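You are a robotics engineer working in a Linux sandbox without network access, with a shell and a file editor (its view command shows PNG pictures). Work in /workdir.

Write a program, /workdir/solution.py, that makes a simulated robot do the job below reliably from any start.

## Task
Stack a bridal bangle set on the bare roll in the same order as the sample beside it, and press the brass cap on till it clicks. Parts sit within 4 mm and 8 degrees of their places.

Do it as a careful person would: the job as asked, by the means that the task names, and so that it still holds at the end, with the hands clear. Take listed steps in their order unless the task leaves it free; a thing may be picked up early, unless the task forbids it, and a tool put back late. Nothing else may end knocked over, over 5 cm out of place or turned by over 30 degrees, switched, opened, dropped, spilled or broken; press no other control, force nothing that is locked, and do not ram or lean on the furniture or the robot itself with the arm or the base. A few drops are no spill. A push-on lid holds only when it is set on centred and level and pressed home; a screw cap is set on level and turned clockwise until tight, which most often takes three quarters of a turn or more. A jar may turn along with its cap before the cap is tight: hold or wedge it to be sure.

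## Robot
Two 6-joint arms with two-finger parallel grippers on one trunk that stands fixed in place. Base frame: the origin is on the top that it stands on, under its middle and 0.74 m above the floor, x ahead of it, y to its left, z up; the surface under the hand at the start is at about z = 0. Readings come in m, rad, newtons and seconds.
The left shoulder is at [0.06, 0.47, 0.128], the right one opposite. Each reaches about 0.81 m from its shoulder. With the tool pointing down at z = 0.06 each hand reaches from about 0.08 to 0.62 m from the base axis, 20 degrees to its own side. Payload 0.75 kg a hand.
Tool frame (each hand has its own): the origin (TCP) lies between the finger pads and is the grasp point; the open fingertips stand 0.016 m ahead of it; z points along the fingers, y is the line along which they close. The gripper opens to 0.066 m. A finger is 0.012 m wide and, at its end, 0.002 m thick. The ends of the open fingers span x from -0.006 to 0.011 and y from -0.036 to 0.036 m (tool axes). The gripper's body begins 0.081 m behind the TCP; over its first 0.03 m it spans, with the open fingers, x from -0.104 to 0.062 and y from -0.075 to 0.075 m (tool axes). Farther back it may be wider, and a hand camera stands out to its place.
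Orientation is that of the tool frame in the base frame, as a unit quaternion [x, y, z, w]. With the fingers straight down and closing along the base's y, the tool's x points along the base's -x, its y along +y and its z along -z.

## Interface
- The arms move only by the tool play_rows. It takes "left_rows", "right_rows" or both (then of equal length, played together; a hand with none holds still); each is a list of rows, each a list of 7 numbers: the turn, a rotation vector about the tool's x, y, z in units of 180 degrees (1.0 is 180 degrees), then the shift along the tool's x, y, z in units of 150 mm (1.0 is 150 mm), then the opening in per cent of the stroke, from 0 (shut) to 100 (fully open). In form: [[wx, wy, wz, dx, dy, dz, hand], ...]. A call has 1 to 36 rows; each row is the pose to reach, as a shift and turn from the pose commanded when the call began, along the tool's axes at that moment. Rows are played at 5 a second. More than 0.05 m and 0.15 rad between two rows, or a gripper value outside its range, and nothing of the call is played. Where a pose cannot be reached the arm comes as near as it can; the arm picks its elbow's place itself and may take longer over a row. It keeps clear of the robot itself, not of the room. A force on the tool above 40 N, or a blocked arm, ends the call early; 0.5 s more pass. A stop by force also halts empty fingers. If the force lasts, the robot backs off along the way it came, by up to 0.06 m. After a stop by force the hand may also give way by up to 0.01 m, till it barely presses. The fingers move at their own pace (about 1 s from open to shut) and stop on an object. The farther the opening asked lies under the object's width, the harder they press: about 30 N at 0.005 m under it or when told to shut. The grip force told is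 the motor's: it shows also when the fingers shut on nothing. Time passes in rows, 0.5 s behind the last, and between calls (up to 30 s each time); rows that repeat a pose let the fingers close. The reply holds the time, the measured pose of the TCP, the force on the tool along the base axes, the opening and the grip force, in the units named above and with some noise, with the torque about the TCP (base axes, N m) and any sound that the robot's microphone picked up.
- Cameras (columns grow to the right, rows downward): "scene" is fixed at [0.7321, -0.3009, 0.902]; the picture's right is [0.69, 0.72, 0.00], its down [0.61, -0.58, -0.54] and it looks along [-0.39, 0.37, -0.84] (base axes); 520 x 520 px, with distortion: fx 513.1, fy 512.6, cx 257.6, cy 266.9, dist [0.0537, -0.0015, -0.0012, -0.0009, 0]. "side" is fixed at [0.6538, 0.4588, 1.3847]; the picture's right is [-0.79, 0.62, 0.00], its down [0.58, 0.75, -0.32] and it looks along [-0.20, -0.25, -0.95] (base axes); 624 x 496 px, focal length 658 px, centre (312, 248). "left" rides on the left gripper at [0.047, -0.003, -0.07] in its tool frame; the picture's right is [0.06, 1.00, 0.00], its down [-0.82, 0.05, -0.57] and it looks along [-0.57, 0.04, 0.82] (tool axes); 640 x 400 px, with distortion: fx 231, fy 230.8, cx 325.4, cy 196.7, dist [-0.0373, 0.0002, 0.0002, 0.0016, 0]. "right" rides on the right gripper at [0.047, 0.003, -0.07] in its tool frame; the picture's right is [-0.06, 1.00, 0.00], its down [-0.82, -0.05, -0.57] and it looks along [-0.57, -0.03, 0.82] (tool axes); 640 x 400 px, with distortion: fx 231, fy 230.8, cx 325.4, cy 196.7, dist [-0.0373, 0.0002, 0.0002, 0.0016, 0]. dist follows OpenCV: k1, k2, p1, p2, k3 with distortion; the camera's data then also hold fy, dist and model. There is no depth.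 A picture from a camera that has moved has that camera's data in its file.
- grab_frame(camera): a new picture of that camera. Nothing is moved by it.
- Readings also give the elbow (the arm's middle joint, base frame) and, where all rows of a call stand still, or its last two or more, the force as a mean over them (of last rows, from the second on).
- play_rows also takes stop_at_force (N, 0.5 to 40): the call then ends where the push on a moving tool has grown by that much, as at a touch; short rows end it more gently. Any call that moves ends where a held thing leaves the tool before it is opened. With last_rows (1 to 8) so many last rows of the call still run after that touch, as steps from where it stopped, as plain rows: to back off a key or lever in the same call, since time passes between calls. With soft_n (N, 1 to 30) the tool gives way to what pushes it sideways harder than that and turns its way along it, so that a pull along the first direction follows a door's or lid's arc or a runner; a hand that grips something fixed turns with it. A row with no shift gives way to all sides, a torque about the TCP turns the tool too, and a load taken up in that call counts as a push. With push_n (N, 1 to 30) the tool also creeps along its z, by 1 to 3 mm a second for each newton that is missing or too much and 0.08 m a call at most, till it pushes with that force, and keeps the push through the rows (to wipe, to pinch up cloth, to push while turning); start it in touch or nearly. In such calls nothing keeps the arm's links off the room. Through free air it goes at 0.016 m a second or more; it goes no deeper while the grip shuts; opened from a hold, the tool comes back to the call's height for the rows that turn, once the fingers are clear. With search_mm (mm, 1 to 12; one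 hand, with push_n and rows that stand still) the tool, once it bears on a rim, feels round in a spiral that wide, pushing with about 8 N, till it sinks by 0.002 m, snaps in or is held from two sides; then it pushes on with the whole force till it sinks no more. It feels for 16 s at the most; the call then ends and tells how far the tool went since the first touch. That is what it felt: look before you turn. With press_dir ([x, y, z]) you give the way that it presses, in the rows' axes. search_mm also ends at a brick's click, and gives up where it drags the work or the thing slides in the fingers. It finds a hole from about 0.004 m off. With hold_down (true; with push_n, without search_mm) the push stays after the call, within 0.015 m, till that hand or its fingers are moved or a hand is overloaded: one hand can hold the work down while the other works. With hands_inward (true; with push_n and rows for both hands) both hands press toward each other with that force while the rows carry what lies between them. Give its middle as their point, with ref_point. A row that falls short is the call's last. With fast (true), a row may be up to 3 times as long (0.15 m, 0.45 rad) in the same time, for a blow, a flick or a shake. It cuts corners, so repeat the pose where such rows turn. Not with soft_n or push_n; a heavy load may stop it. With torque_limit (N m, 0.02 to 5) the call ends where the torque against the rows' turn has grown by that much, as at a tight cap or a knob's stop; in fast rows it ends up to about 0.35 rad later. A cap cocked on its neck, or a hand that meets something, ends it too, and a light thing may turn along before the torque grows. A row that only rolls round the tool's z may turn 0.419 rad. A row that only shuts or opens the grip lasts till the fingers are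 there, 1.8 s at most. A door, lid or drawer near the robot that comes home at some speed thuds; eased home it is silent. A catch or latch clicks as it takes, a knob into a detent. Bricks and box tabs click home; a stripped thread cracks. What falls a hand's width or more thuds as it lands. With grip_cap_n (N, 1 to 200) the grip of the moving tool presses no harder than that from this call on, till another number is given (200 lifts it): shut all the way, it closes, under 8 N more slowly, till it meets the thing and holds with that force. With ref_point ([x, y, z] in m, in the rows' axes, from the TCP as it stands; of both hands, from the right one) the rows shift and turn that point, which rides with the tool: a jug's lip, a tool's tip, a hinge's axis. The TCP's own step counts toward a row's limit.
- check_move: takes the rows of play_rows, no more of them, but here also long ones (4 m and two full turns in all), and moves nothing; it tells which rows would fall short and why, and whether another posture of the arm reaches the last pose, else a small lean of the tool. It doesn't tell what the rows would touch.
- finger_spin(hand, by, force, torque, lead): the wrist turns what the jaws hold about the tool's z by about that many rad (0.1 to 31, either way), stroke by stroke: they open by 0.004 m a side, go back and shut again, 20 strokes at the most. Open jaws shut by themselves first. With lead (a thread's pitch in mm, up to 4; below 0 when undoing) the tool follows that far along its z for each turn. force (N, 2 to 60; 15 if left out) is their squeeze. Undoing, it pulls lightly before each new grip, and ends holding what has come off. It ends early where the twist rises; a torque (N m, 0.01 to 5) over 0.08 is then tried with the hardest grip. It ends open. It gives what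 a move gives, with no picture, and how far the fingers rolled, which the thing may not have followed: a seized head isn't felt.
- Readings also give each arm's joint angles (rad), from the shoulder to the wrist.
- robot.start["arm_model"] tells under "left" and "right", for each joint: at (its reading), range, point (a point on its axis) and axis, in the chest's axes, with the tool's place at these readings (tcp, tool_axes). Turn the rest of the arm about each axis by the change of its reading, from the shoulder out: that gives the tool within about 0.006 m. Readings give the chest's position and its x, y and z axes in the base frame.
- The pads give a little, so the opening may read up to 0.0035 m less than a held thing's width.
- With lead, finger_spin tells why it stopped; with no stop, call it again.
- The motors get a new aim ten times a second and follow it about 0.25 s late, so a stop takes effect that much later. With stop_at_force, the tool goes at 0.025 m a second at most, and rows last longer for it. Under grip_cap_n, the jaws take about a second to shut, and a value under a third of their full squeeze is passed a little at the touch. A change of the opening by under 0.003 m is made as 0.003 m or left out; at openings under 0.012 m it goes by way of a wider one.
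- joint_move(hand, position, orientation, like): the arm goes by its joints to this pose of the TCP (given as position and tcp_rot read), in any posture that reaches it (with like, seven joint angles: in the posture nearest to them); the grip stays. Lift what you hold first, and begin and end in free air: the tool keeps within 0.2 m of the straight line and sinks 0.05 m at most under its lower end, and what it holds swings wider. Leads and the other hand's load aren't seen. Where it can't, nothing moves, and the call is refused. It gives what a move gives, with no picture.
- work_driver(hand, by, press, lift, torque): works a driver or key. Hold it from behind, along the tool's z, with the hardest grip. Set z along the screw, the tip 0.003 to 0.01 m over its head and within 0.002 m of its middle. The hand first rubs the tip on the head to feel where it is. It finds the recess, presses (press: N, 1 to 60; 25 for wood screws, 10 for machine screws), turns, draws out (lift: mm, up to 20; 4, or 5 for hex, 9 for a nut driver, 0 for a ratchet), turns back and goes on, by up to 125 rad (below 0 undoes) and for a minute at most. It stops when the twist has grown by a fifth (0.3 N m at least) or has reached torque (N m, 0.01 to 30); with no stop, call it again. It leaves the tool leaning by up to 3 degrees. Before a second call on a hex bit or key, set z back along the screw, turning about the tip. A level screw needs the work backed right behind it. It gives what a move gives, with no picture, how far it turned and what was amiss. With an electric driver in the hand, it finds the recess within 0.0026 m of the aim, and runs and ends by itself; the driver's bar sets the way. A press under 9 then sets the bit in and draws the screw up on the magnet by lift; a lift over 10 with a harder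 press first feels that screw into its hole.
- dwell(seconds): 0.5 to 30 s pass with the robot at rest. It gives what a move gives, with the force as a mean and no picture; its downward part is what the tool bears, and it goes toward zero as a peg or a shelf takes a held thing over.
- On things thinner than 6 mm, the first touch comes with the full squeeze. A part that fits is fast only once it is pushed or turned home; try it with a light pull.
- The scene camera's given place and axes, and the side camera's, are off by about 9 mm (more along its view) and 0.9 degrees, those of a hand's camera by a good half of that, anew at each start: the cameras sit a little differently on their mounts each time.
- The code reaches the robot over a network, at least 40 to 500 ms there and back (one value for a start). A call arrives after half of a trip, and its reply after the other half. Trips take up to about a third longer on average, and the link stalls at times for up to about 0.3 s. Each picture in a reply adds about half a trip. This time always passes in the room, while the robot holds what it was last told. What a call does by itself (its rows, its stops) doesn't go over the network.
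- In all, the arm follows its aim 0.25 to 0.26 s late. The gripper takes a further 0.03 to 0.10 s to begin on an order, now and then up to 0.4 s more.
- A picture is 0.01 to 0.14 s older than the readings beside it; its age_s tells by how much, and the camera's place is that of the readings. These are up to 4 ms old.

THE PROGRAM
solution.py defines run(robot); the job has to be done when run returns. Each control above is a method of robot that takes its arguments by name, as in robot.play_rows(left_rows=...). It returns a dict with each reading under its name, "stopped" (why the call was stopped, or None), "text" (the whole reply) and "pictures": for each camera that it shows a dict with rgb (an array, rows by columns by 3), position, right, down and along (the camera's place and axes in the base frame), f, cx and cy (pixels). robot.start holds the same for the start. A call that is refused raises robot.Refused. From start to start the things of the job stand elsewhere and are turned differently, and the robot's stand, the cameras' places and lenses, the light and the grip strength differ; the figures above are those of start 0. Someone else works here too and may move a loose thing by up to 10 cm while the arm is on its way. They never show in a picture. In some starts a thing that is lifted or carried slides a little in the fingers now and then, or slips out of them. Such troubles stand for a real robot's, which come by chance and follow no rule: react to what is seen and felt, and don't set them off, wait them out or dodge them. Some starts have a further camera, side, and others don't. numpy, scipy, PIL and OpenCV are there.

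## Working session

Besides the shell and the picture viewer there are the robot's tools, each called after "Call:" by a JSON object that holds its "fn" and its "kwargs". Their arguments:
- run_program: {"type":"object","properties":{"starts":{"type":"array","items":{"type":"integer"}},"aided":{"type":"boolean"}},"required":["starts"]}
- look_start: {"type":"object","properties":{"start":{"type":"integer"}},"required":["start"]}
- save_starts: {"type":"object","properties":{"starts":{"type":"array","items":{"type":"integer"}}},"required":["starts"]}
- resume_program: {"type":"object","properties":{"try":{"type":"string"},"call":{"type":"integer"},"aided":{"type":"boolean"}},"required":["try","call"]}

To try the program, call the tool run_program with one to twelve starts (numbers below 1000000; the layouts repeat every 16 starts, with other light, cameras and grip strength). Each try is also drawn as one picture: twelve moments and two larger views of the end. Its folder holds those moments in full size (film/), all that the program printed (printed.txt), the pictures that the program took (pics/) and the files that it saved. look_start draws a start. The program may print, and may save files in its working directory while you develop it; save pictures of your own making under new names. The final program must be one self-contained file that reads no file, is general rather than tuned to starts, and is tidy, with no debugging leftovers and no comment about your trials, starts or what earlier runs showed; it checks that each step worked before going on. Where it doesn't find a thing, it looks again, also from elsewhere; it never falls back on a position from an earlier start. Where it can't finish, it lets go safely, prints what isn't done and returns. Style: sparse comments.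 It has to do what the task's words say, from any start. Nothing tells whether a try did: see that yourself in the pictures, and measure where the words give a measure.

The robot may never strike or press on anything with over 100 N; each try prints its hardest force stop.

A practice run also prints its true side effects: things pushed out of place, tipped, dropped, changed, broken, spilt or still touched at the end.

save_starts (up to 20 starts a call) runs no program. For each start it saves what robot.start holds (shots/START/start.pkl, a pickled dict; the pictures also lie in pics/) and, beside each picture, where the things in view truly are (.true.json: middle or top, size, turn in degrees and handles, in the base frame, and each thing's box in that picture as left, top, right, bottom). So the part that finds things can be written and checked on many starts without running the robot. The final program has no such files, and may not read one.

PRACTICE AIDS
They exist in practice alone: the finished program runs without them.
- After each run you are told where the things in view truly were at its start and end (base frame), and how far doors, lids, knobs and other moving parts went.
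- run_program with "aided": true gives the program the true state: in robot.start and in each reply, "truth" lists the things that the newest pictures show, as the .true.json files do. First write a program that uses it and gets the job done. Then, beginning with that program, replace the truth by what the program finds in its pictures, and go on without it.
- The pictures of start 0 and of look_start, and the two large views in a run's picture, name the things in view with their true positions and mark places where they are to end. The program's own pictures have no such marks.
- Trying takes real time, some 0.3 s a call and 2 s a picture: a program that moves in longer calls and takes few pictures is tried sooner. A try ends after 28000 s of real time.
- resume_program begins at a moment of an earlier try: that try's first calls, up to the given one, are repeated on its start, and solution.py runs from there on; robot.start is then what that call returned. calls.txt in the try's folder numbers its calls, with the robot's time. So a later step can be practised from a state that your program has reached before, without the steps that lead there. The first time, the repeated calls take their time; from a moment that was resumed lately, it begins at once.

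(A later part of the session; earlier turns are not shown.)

View /workdir/runs/020_start224/film.png

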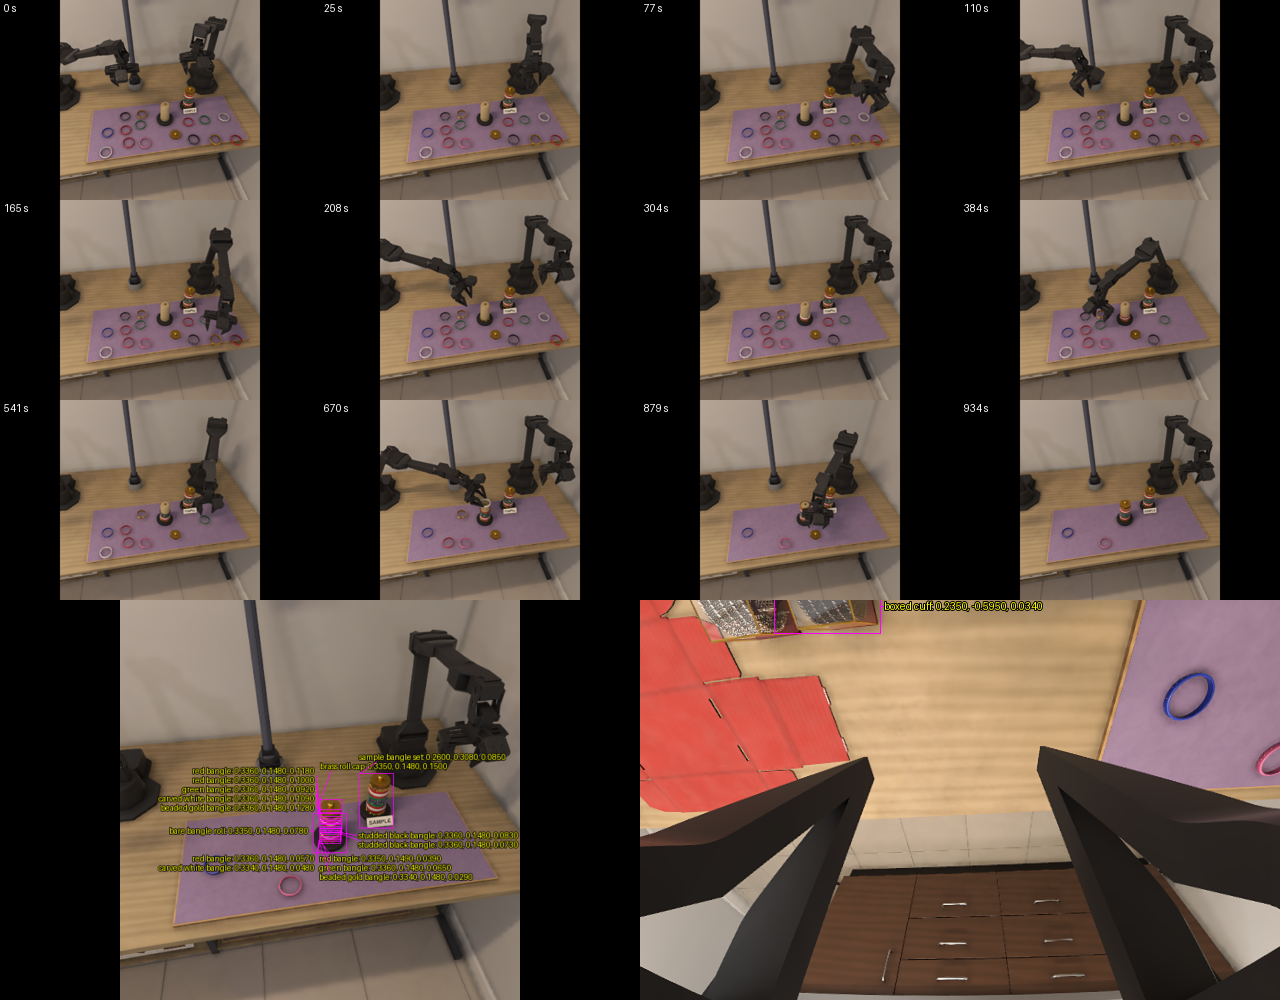

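Call:
{"fn": "run_program", "kwargs": {"starts": [232,233,234,235,5004,5005,77010,77011,431014,431018]}}

```text
start 232: the program ran to its end; ended at 782 s after 347 calls; force stops 0; side effects: none; picture: runs/021_start232/film.png
truly, at the start (base frame, m): bare bangle roll middle [0.315, 0.063, 0.078], turned 87.0 degrees; beaded gold bangle middle [0.253, -0.065, 0.015], turned 87.0 degrees; red bangle middle [0.533, 0.364, 0.012], turned -93.0 degrees; carved white bangle middle [0.46, -0.337, 0.014], turned -166.0 degrees; red bangle middle [0.363, 0.19, 0.013], turned 87.0 degrees; green bangle middle [0.351, -0.069, 0.013], turned 87.0 degrees; studded black bangle middle [0.514, 0.112, 0.014], turned -31.0 degrees; studded black bangle middle [0.261, -0.148, 0.014], turned 69.0 degrees; green bangle middle [0.386, 0.286, 0.013], turned 100.0 degrees; red bangle middle [0.347, -0.167, 0.013], turned 87.0 degrees; carved white bangle middle [0.372, 0.386, 0.014], turned 87.0 degrees; red bangle middle [0.445, -0.172, 0.013], turned 87.0 degrees; beaded gold bangle middle [0.498, 0.282, 0.015], turned 164.0 degrees; brass roll cap middle [0.421, 0.099, 0.021], turned -114.0 degrees; sample bangle set middle [0.248, 0.226, 0.085], turned 87.0 degrees; purple work board middle [0.345, 0.061, 0.005], turned 87.0 degrees
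truly, at the end (base frame, m): bare bangle roll middle [0.315, 0.063, 0.078], turned 87.0 degrees; beaded gold bangle middle [0.316, 0.063, 0.029], turned 99.0 degrees; red bangle middle [0.315, 0.063, 0.039], turned -159.0 degrees; carved white bangle middle [0.316, 0.063, 0.109], turned -120.0 degrees; red bangle middle [0.314, 0.063, 0.1], turned 61.0 degrees; green bangle middle [0.314, 0.063, 0.092], turned 80.0 degrees; studded black bangle middle [0.315, 0.063, 0.073], turned -62.0 degrees; studded black bangle middle [0.315, 0.064, 0.083], turned 82.0 degrees; green bangle middle [0.315, 0.064, 0.065], turned 71.0 degrees; red bangle middle [0.314, 0.063, 0.118], turned 112.0 degrees; carved white bangle middle [0.316, 0.062, 0.048], turned 46.0 degrees; red bangle middle [0.315, 0.062, 0.057], turned 114.0 degrees; beaded gold bangle middle [0.314, 0.063, 0.128], turned 129.0 degrees; brass roll cap middle [0.315, 0.063, 0.15], turned -69.0 degrees; boxed cuff middle [0.235, -0.645, 0.034], turned 180.0 degrees; blue bangle middle [0.342, -0.265, 0.013], turned 87.0 degrees
Trying again: the red bangle is not where it was.
Done: the bangles match the sample, and the cap clicked home.

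start 233: the program ran to its end; ended at 710 s after 335 calls; force stops 0; side effects: none; picture: runs/021_start233/film.png
truly, at the start (base frame, m): bare bangle roll middle [0.32, 0.073, 0.078], turned 90.0 degrees; beaded gold bangle middle [0.252, -0.074, 0.015], turned -173.0 degrees; red bangle middle [0.47, 0.449, 0.013], turned 163.0 degrees; carved white bangle middle [0.509, -0.277, 0.014], turned -86.0 degrees; red bangle middle [0.363, 0.203, 0.013], turned 90.0 degrees; green bangle middle [0.361, -0.057, 0.013], turned 90.0 degrees; studded black bangle middle [0.515, 0.155, 0.014], turned 169.0 degrees; studded black bangle middle [0.242, -0.219, 0.014], turned -77.0 degrees; green bangle middle [0.353, 0.323, 0.013], turned -77.0 degrees; red bangle middle [0.387, -0.172, 0.013], turned -163.0 degrees; carved white bangle middle [0.369, 0.417, 0.014], turned 155.0 degrees; red bangle middle [0.503, -0.168, 0.013], turned 133.0 degrees; beaded gold bangle middle [0.482, 0.3, 0.015], turned 126.0 degrees; brass roll cap middle [0.42, 0.119, 0.021], turned 64.0 degrees; sample bangle set middle [0.246, 0.234, 0.085], turned 90.0 degrees; blue bangle middle [0.359, -0.253, 0.013], turned 90.0 degrees
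truly, at the end (base frame, m): bare bangle roll middle [0.32, 0.073, 0.078], turned 90.0 degrees; beaded gold bangle middle [0.319, 0.073, 0.029], turned -159.0 degrees; red bangle middle [0.319, 0.073, 0.039], turned 110.0 degrees; carved white bangle middle [0.318, 0.074, 0.109], turned -44.0 degrees; red bangle middle [0.319, 0.073, 0.1], turned 63.0 degrees; green bangle middle [0.32, 0.073, 0.065], turned 81.0 degrees; studded black bangle middle [0.32, 0.073, 0.073], turned 135.0 degrees; studded black bangle middle [0.321, 0.073, 0.083], turned -21.0 degrees; green bangle middle [0.319, 0.074, 0.092], turned -140.0 degrees; red bangle middle [0.319, 0.073, 0.118], turned -141.0 degrees; carved white bangle middle [0.32, 0.074, 0.048], turned 123.0 degrees; red bangle middle [0.321, 0.074, 0.057], turned 165.0 degrees; beaded gold bangle middle [0.32, 0.073, 0.128], turned 92.0 degrees; brass roll cap middle [0.32, 0.073, 0.15], turned 110.0 degrees; boxed cuff middle [0.235, -0.645, 0.034], turned 180.0 degrees; sample bangle set middle [0.246, 0.234, 0.085], turned 90.0 degrees
Done: the bangles match the sample, and the cap clicked home.

start 234: the program ran to its end; ended at 802 s after 338 calls; force stops 0; side effects: none; picture: runs/021_start234/film.png
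truly, at the start (base frame, m): bare bangle roll middle [0.319, 0.147, 0.078], turned 89.0 degrees; beaded gold bangle middle [0.236, 0.017, 0.015], turned 175.0 degrees; red bangle middle [0.508, 0.539, 0.013], turned 33.0 degrees; carved white bangle middle [0.477, -0.218, 0.014], turned 38.0 degrees; red bangle middle [0.364, 0.276, 0.013], turned 89.0 degrees; green bangle middle [0.355, 0.003, 0.013], turned 167.0 degrees; studded black bangle middle [0.491, 0.288, 0.014], turned 86.0 degrees; studded black bangle middle [0.248, -0.085, 0.014], turned 142.0 degrees; green bangle middle [0.366, 0.374, 0.013], turned 89.0 degrees; red bangle middle [0.393, -0.087, 0.013], turned -6.0 degrees; carved white bangle middle [0.342, 0.517, 0.014], turned 141.0 degrees; red bangle middle [0.523, -0.088, 0.011], turned -137.0 degrees; beaded gold bangle middle [0.468, 0.395, 0.015], turned 109.0 degrees; brass roll cap middle [0.487, 0.186, 0.021], turned -72.0 degrees; sample bangle set middle [0.247, 0.309, 0.085], turned 89.0 degrees; boxed cuff middle [0.235, -0.545, 0.034], turned 180.0 degrees
truly, at the end (base frame, m): bare bangle roll middle [0.319, 0.147, 0.078], turned 89.0 degrees; beaded gold bangle middle [0.319, 0.148, 0.029], turned -167.0 degrees; red bangle middle [0.318, 0.148, 0.039], turned -25.0 degrees; carved white bangle middle [0.32, 0.147, 0.109], turned 178.0 degrees; red bangle middle [0.318, 0.147, 0.057], turned 71.0 degrees; green bangle middle [0.319, 0.147, 0.065], turned 174.0 degrees; studded black bangle middle [0.319, 0.147, 0.083], turned 59.0 degrees; studded black bangle middle [0.318, 0.147, 0.073], turned 162.0 degrees; green bangle middle [0.318, 0.147, 0.092], turned 44.0 degrees; red bangle middle [0.319, 0.147, 0.1],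 turned 1.0 degrees; carved white bangle middle [0.32, 0.148, 0.048], turned 93.0 degrees; red bangle middle [0.319, 0.146, 0.118], turned -87.0 degrees; beaded gold bangle middle [0.319, 0.147, 0.128], turned 69.0 degrees; brass roll cap middle [0.319, 0.147, 0.15], turned -90.0 degrees; boxed cuff middle [0.235, -0.545, 0.034], turned 180.0 degrees; sample bangle set middle [0.247, 0.309, 0.085], turned 89.0 degrees
Done: the bangles match the sample, and the cap clicked home.

start 235: the program ran to its end; ended at 751 s after 339 calls; force stops 0; side effects: none; picture: runs/021_start235/film.png
truly, at the start (base frame, m): bare bangle roll middle [0.323, 0.066, 0.078], turned 91.0 degrees; beaded gold bangle middle [0.262, -0.034, 0.015], turned -14.0 degrees; red bangle middle [0.389, 0.489, 0.013], turned -101.0 degrees; carved white bangle middle [0.508, -0.318, 0.014], turned -141.0 degrees; red bangle middle [0.363, 0.196, 0.013], turned 91.0 degrees; green bangle middle [0.366, -0.064, 0.013], turned 91.0 degrees; studded black bangle middle [0.472, 0.24, 0.014], turned -180.0 degrees; studded black bangle middle [0.27, -0.163, 0.014], turned 91.0 degrees; green bangle middle [0.362, 0.294, 0.013], turned 91.0 degrees; red bangle middle [0.368, -0.162, 0.013], turned 91.0 degrees; carved white bangle middle [0.361, 0.392, 0.014], turned 91.0 degrees; red bangle middle [0.475, -0.16, 0.013], turned 82.0 degrees; beaded gold bangle middle [0.515, 0.33, 0.015], turned -19.0 degrees; brass roll cap middle [0.429, 0.066, 0.021], turned -158.0 degrees; sample bangle set middle [0.246, 0.225, 0.085], turned 91.0 degrees; purple work board middle [0.353, 0.066, 0.005], turned 91.0 degrees
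truly, at the end (base frame, m): bare bangle roll middle [0.323, 0.065, 0.078], turned 91.0 degrees; beaded gold bangle middle [0.322, 0.064, 0.128], turned 20.0 degrees; red bangle middle [0.322, 0.066, 0.039], turned 62.0 degrees; carved white bangle middle [0.322, 0.065, 0.109], turned -96.0 degrees; red bangle middle [0.322, 0.065, 0.1], turned 65.0 degrees; green bangle middle [0.322, 0.064, 0.065], turned 102.0 degrees; studded black bangle middle [0.322, 0.064, 0.073], turned 153.0 degrees; studded black bangle middle [0.322, 0.065, 0.083], turned 144.0 degrees; green bangle middle [0.321, 0.065, 0.092], turned 30.0 degrees; red bangle middle [0.322, 0.064, 0.118], turned 75.0 degrees; carved white bangle middle [0.323, 0.064, 0.048], turned 44.0 degrees; red bangle middle [0.323, 0.065, 0.057], turned 109.0 degrees; beaded gold bangle middle [0.322, 0.065, 0.029], turned -69.0 degrees; brass roll cap middle [0.323, 0.065, 0.15], turned -88.0 degrees; boxed cuff middle [0.235, -0.645, 0.034], turned 180.0 degrees; blue bangle middle [0.369, -0.26, 0.013], turned 91.0 degrees
Done: the bangles match the sample, and the cap clicked home.

start 5004: the program ran to its end; ended at 809 s after 342 calls; force stops 0; side effects: none; picture: runs/021_start5004/film.png
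truly, at the start (base frame, m): bare bangle roll middle [0.338, 0.101, 0.078], turned -156.0 degrees; beaded gold bangle middle [0.271, -0.02, 0.015], turned 165.0 degrees; red bangle middle [0.441, 0.402, 0.013], turned -163.0 degrees; carved white bangle middle [0.437, -0.289, 0.014], turned 88.0 degrees; red bangle middle [0.357, 0.223, 0.013], turned 89.0 degrees; green bangle middle [0.353, -0.037, 0.013], turned 89.0 degrees; studded black bangle middle [0.518, 0.222, 0.014], turned -60.0 degrees; studded black bangle middle [0.218, -0.188, 0.014], turned -115.0 degrees; green bangle middle [0.359, 0.321, 0.013], turned 89.0 degrees; red bangle middle [0.351, -0.135, 0.013], turned 89.0 degrees; carved white bangle middle [0.361, 0.419, 0.014], turned 89.0 degrees; red bangle middle [0.477, -0.15, 0.013], turned -14.0 degrees; beaded gold bangle middle [0.457, 0.319, 0.015], turned 89.0 degrees; brass roll cap middle [0.476, 0.086, 0.021], turned -67.0 degrees; sample bangle set middle [0.241, 0.255, 0.085], turned 89.0 degrees; purple work board middle [0.343, 0.093, 0.005], turned 89.0 degrees
truly, at the end (base frame, m): bare bangle roll middle [0.338, 0.101, 0.078], turned -156.0 degrees; beaded gold bangle middle [0.338, 0.102, 0.029], turned 167.0 degrees; red bangle middle [0.338, 0.101, 0.039], turned -178.0 degrees; carved white bangle middle [0.339, 0.1, 0.109], turned 24.0 degrees; red bangle middle [0.337, 0.101, 0.057], turned 64.0 degrees; green bangle middle [0.338, 0.103, 0.065], turned 97.0 degrees; studded black bangle middle [0.338, 0.101, 0.073], turned -107.0 degrees; studded black bangle middle [0.337, 0.102, 0.083], turned -68.0 degrees; green bangle middle [0.338, 0.102, 0.092], turned 40.0 degrees; red bangle middle [0.337, 0.102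, 0.1], turned 100.0 degrees; carved white bangle middle [0.338, 0.101, 0.048], turned 46.0 degrees; red bangle middle [0.339, 0.1, 0.118], turned -22.0 degrees; beaded gold bangle middle [0.338, 0.102, 0.128], turned 56.0 degrees; brass roll cap middle [0.338, 0.101, 0.15], turned -78.0 degrees; boxed cuff middle [0.235, -0.645, 0.034], turned 180.0 degrees; sample bangle set middle [0.241, 0.255, 0.085], turned 89.0 degrees
Done: the bangles match the sample, and the cap clicked home.

start 5005: the program ran to its end; ended at 820 s after 338 calls; force stops 0; side effects: none; picture: runs/021_start5005/film.png
truly, at the start (base frame, m): bare bangle roll middle [0.312, 0.097, 0.078], turned 67.0 degrees; beaded gold bangle middle [0.257, -0.011, 0.015], turned 87.0 degrees; red bangle middle [0.501, 0.482, 0.013], turned 48.0 degrees; carved white bangle middle [0.515, -0.205, 0.011], turned -169.0 degrees; red bangle middle [0.361, 0.236, 0.013], turned 174.0 degrees; green bangle middle [0.358, -0.03, 0.013], turned 175.0 degrees; studded black bangle middle [0.453, 0.194, 0.014], turned -45.0 degrees; studded black bangle middle [0.275, -0.091, 0.014], turned -178.0 degrees; green bangle middle [0.372, 0.342, 0.013], turned 87.0 degrees; red bangle middle [0.35, -0.114, 0.013], turned 87.0 degrees; carved white bangle middle [0.352, 0.475, 0.014], turned 118.0 degrees; red bangle middle [0.515, -0.103, 0.012], turned -84.0 degrees; beaded gold bangle middle [0.527, 0.344, 0.015], turned -103.0 degrees; brass roll cap middle [0.522, 0.091, 0.02], turned -84.0 degrees; sample bangle set middle [0.252, 0.28, 0.085], turned 87.0 degrees; blue bangle middle [0.345, -0.211, 0.013], turned 87.0 degrees
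truly, at the end (base frame, m): bare bangle roll middle [0.312, 0.097, 0.078], turned 67.0 degrees; beaded gold bangle middle [0.313, 0.097, 0.128], turned 122.0 degrees; red bangle middle [0.313, 0.097, 0.039], turned -9.0 degrees; carved white bangle middle [0.311, 0.097, 0.109], turned -122.0 degrees; red bangle middle [0.311, 0.098, 0.057], turned 156.0 degrees; green bangle middle [0.312, 0.098, 0.065], turned 178.0 degrees; studded black bangle middle [0.311, 0.098, 0.073], turned -66.0 degrees; studded black bangle middle [0.312, 0.097, 0.083], turned -177.0 degrees; green bangle middle [0.312, 0.097, 0.092], turned 30.0 degrees; red bangle middle [0.312, 0.098, 0.1], turned 96.0 degrees; carved white bangle middle [0.313, 0.097, 0.048], turned 68.0 degrees; red bangle middle [0.313, 0.097, 0.118], turned -34.0 degrees; beaded gold bangle middle [0.312, 0.097, 0.029], turned -143.0 degrees; brass roll cap middle [0.312, 0.097, 0.15], turned -112.0 degrees; sample bangle set middle [0.252, 0.28, 0.085], turned 87.0 degrees; boxed cuff middle [0.235, -0.645, 0.034], turned 180.0 degrees
Done: the bangles match the sample, and the cap clicked home.

start 77010: the program ran to its end; ended at 661 s after 325 calls; force stops 0; side effects: none; picture: runs/021_start77010/film.png
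truly, at the start (base frame, m): bare bangle roll middle [0.32, -0.023, 0.078], turned 89.0 degrees; beaded gold bangle middle [0.27, -0.114, 0.015], turned -88.0 degrees; red bangle middle [0.53, 0.309, 0.013], turned -102.0 degrees; carved white bangle middle [0.511, -0.378, 0.014], turned -131.0 degrees; red bangle middle [0.365, 0.106, 0.013], turned 89.0 degrees; green bangle middle [0.359, -0.154, 0.013], turned 89.0 degrees; studded black bangle middle [0.532, 0.067, 0.012], turned -114.0 degrees; studded black bangle middle [0.277, -0.332, 0.014], turned -82.0 degrees; green bangle middle [0.361, 0.229, 0.013], turned 70.0 degrees; red bangle middle [0.357, -0.252, 0.013], turned 89.0 degrees; carved white bangle middle [0.368, 0.335, 0.014], turned 36.0 degrees; red bangle middle [0.513, -0.257, 0.013], turned -42.0 degrees; beaded gold bangle middle [0.509, 0.223, 0.015], turned -95.0 degrees; brass roll cap middle [0.442, -0.058, 0.021], turned 168.0 degrees; sample bangle set middle [0.249, 0.139, 0.085], turned 89.0 degrees; purple work board middle [0.35, -0.024, 0.005], turned 89.0 degrees
truly, at the end (base frame, m): bare bangle roll middle [0.321, -0.023, 0.078], turned 89.0 degrees; beaded gold bangle middle [0.32, -0.023, 0.128], turned -144.0 degrees; red bangle middle [0.32, -0.024, 0.057], turned -159.0 degrees; carved white bangle middle [0.322, -0.023, 0.048], turned -83.0 degrees; red bangle middle [0.32, -0.023, 0.118], turned 67.0 degrees; green bangle middle [0.322, -0.024, 0.065], turned 103.0 degrees; studded black bangle middle [0.322, -0.023, 0.073], turned -160.0 degrees; studded black bangle middle [0.322, -0.024, 0.083], turned 36.0 degrees; green bangle middle [0.321, -0.024, 0.092], turned 92.0 degrees; red bangle middle [0.322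, -0.024, 0.1], turned 111.0 degrees; carved white bangle middle [0.321, -0.024, 0.109], turned -3.0 degrees; red bangle middle [0.321, -0.024, 0.039], turned -7.0 degrees; beaded gold bangle middle [0.32, -0.024, 0.029], turned -107.0 degrees; brass roll cap middle [0.321, -0.023, 0.15], turned 146.0 degrees; blue bangle middle [0.355, -0.35, 0.013], turned 89.0 degrees; boxed cuff middle [0.235, -0.695, 0.034], turned 180.0 degrees
Done: the bangles match the sample, and the cap clicked home.

start 77011: the program ran to its end; ended at 734 s after 336 calls; force stops 0; side effects: none; picture: runs/021_start77011/film.png
truly, at the start (base frame, m): bare bangle roll middle [0.31, 0.118, 0.078], turned 90.0 degrees; beaded gold bangle middle [0.227, -0.024, 0.015], turned -65.0 degrees; red bangle middle [0.435, 0.425, 0.013], turned 143.0 degrees; carved white bangle middle [0.492, -0.29, 0.013], turned 36.0 degrees; red bangle middle [0.352, 0.248, 0.013], turned 90.0 degrees; green bangle middle [0.361, -0.008, 0.013], turned -95.0 degrees; studded black bangle middle [0.439, 0.229, 0.014], turned 87.0 degrees; studded black bangle middle [0.254, -0.11, 0.014], turned 90.0 degrees; green bangle middle [0.369, 0.328, 0.013], turned 80.0 degrees; red bangle middle [0.352, -0.11, 0.013], turned 90.0 degrees; carved white bangle middle [0.368, 0.529, 0.014], turned -20.0 degrees; red bangle middle [0.45, -0.11, 0.013], turned 90.0 degrees; beaded gold bangle middle [0.473, 0.335, 0.015], turned -169.0 degrees; brass roll cap middle [0.412, 0.103, 0.021], turned -90.0 degrees; sample bangle set middle [0.235, 0.278, 0.085], turned 90.0 degrees; blue bangle middle [0.352, -0.208, 0.013], turned 90.0 degrees
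truly, at the end (base frame, m): bare bangle roll middle [0.31, 0.118, 0.078], turned 90.0 degrees; beaded gold bangle middle [0.31, 0.117, 0.128], turned -48.0 degrees; red bangle middle [0.309, 0.118, 0.039], turned 96.0 degrees; carved white bangle middle [0.309, 0.118, 0.109], turned 138.0 degrees; red bangle middle [0.309, 0.118, 0.057], turned 73.0 degrees; green bangle middle [0.31, 0.119, 0.065], turned -92.0 degrees; studded black bangle middle [0.31, 0.118, 0.073], turned 71.0 degrees; studded black bangle middle [0.309, 0.118, 0.083], turned 106.0 degrees; green bangle middle [0.31, 0.118, 0.092], turned 50.0 degrees; red bangle middle [0.31, 0.119, 0.1], turned 99.0 degrees; carved white bangle middle [0.309, 0.118, 0.048], turned -80.0 degrees; red bangle middle [0.309, 0.117, 0.118], turned 80.0 degrees; beaded gold bangle middle [0.31, 0.118, 0.029], turned 152.0 degrees; brass roll cap middle [0.31, 0.118, 0.15], turned -7.0 degrees; boxed cuff middle [0.235, -0.545, 0.034], turned 180.0 degrees; sample bangle set middle [0.235, 0.278, 0.085], turned 90.0 degrees
Done: the bangles match the sample, and the cap clicked home.

start 431014: the program ran to its end; ended at 720 s after 333 calls; force stops 0; side effects: none; picture: runs/021_start431014/film.png
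truly, at the start (base frame, m): bare bangle roll middle [0.322, 0.071, 0.078], turned 74.0 degrees; beaded gold bangle middle [0.272, -0.033, 0.015], turned 81.0 degrees; red bangle middle [0.475, 0.465, 0.013], turned -78.0 degrees; carved white bangle middle [0.455, -0.359, 0.014], turned 54.0 degrees; red bangle middle [0.366, 0.176, 0.013], turned -4.0 degrees; green bangle middle [0.361, -0.072, 0.013], turned 88.0 degrees; studded black bangle middle [0.51, 0.152, 0.014], turned -82.0 degrees; studded black bangle middle [0.259, -0.166, 0.014], turned 88.0 degrees; green bangle middle [0.375, 0.286, 0.013], turned 88.0 degrees; red bangle middle [0.357, -0.17, 0.013], turned 88.0 degrees; carved white bangle middle [0.366, 0.382, 0.014], turned -99.0 degrees; red bangle middle [0.455, -0.174, 0.013], turned 88.0 degrees; beaded gold bangle middle [0.497, 0.308, 0.015], turned -64.0 degrees; brass roll cap middle [0.459, 0.054, 0.021], turned -92.0 degrees; sample bangle set middle [0.256, 0.223, 0.085], turned 88.0 degrees; pink bangle middle [0.459, -0.076, 0.013], turned 88.0 degrees
truly, at the end (base frame, m): bare bangle roll middle [0.322, 0.071, 0.078], turned 74.0 degrees; beaded gold bangle middle [0.321, 0.07, 0.128], turned 22.0 degrees; red bangle middle [0.321, 0.072, 0.039], turned -133.0 degrees; carved white bangle middle [0.322, 0.071, 0.109], turned 102.0 degrees; red bangle middle [0.321, 0.071, 0.057], turned -17.0 degrees; green bangle middle [0.321, 0.072, 0.092], turned 93.0 degrees; studded black bangle middle [0.322, 0.072, 0.074], turned -105.0 degrees; studded black bangle middle [0.321, 0.072, 0.084], turned 103.0 degrees; green bangle middle [0.323, 0.072, 0.065], turned 23.0 degrees; red bangle middle [0.321, 0.071, 0.118],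 turned 109.0 degrees; carved white bangle middle [0.321, 0.072, 0.048], turned -139.0 degrees; red bangle middle [0.322, 0.071, 0.1], turned 115.0 degrees; beaded gold bangle middle [0.32, 0.072, 0.029], turned -103.0 degrees; brass roll cap middle [0.322, 0.071, 0.15], turned -102.0 degrees; boxed cuff middle [0.235, -0.645, 0.034], turned 180.0 degrees; blue bangle middle [0.353, -0.267, 0.013], turned 88.0 degrees
Done: the bangles match the sample, and the cap clicked home.

start 431018: the program ran to its end; ended at 770 s after 340 calls; force stops 0; side effects: none; picture: runs/021_start431018/film.png
truly, at the start (base frame, m): bare bangle roll middle [0.319, 0.147, 0.078], turned 89.0 degrees; beaded gold bangle middle [0.236, 0.017, 0.015], turned 175.0 degrees; red bangle middle [0.508, 0.539, 0.013], turned 33.0 degrees; carved white bangle middle [0.477, -0.218, 0.014], turned 38.0 degrees; red bangle middle [0.364, 0.276, 0.013], turned 89.0 degrees; green bangle middle [0.355, 0.003, 0.013], turned 167.0 degrees; studded black bangle middle [0.491, 0.288, 0.014], turned 86.0 degrees; studded black bangle middle [0.248, -0.086, 0.014], turned 142.0 degrees; green bangle middle [0.366, 0.374, 0.013], turned 89.0 degrees; red bangle middle [0.393, -0.087, 0.013], turned -6.0 degrees; carved white bangle middle [0.342, 0.517, 0.014], turned 141.0 degrees; red bangle middle [0.523, -0.088, 0.011], turned -137.0 degrees; beaded gold bangle middle [0.469, 0.394, 0.015], turned 109.0 degrees; brass roll cap middle [0.487, 0.186, 0.021], turned -72.0 degrees; sample bangle set middle [0.247, 0.309, 0.085], turned 89.0 degrees; purple work board middle [0.349, 0.146, 0.005], turned 89.0 degrees
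truly, at the end (base frame, m): bare bangle roll middle [0.319, 0.147, 0.078], turned 89.0 degrees; beaded gold bangle middle [0.318, 0.146, 0.029], turned -168.0 degrees; red bangle middle [0.32, 0.147, 0.039], turned -26.0 degrees; carved white bangle middle [0.32, 0.147, 0.109], turned 173.0 degrees; red bangle middle [0.319, 0.147, 0.057], turned 70.0 degrees; green bangle middle [0.319, 0.148, 0.065], turned 173.0 degrees; studded black bangle middle [0.319, 0.146, 0.083], turned 56.0 degrees; studded black bangle middle [0.319, 0.146, 0.073], turned 159.0 degrees; green bangle middle [0.319, 0.146, 0.092], turned 42.0 degrees; red bangle middle [0.318, 0.146, 0.1], turned -1.0 degrees; carved white bangle middle [0.32, 0.147, 0.048], turned 94.0 degrees; red bangle middle [0.32, 0.147, 0.118], turned -91.0 degrees; beaded gold bangle middle [0.32, 0.147, 0.128], turned 63.0 degrees; brass roll cap middle [0.319, 0.147, 0.15], turned -90.0 degrees; boxed cuff middle [0.235, -0.545, 0.034], turned 180.0 degrees; sample bangle set middle [0.248, 0.309, 0.085], turned 89.0 degrees
Done: the bangles match the sample, and the cap clicked home.
```

```bash
cd /workdir && md5sum solution.py final_020.py && python3 -m py_compile solution.py && echo compiled && wc -l solution.py && grep -nE "open\(|np\.load|pickle|imread|imwrite|truth" solution.py | head
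```

```text
7b531f06a8c24b36b739579157c29d78  solution.py
7b531f06a8c24b36b739579157c29d78  final_020.py
compiled
1464 solution.py
```

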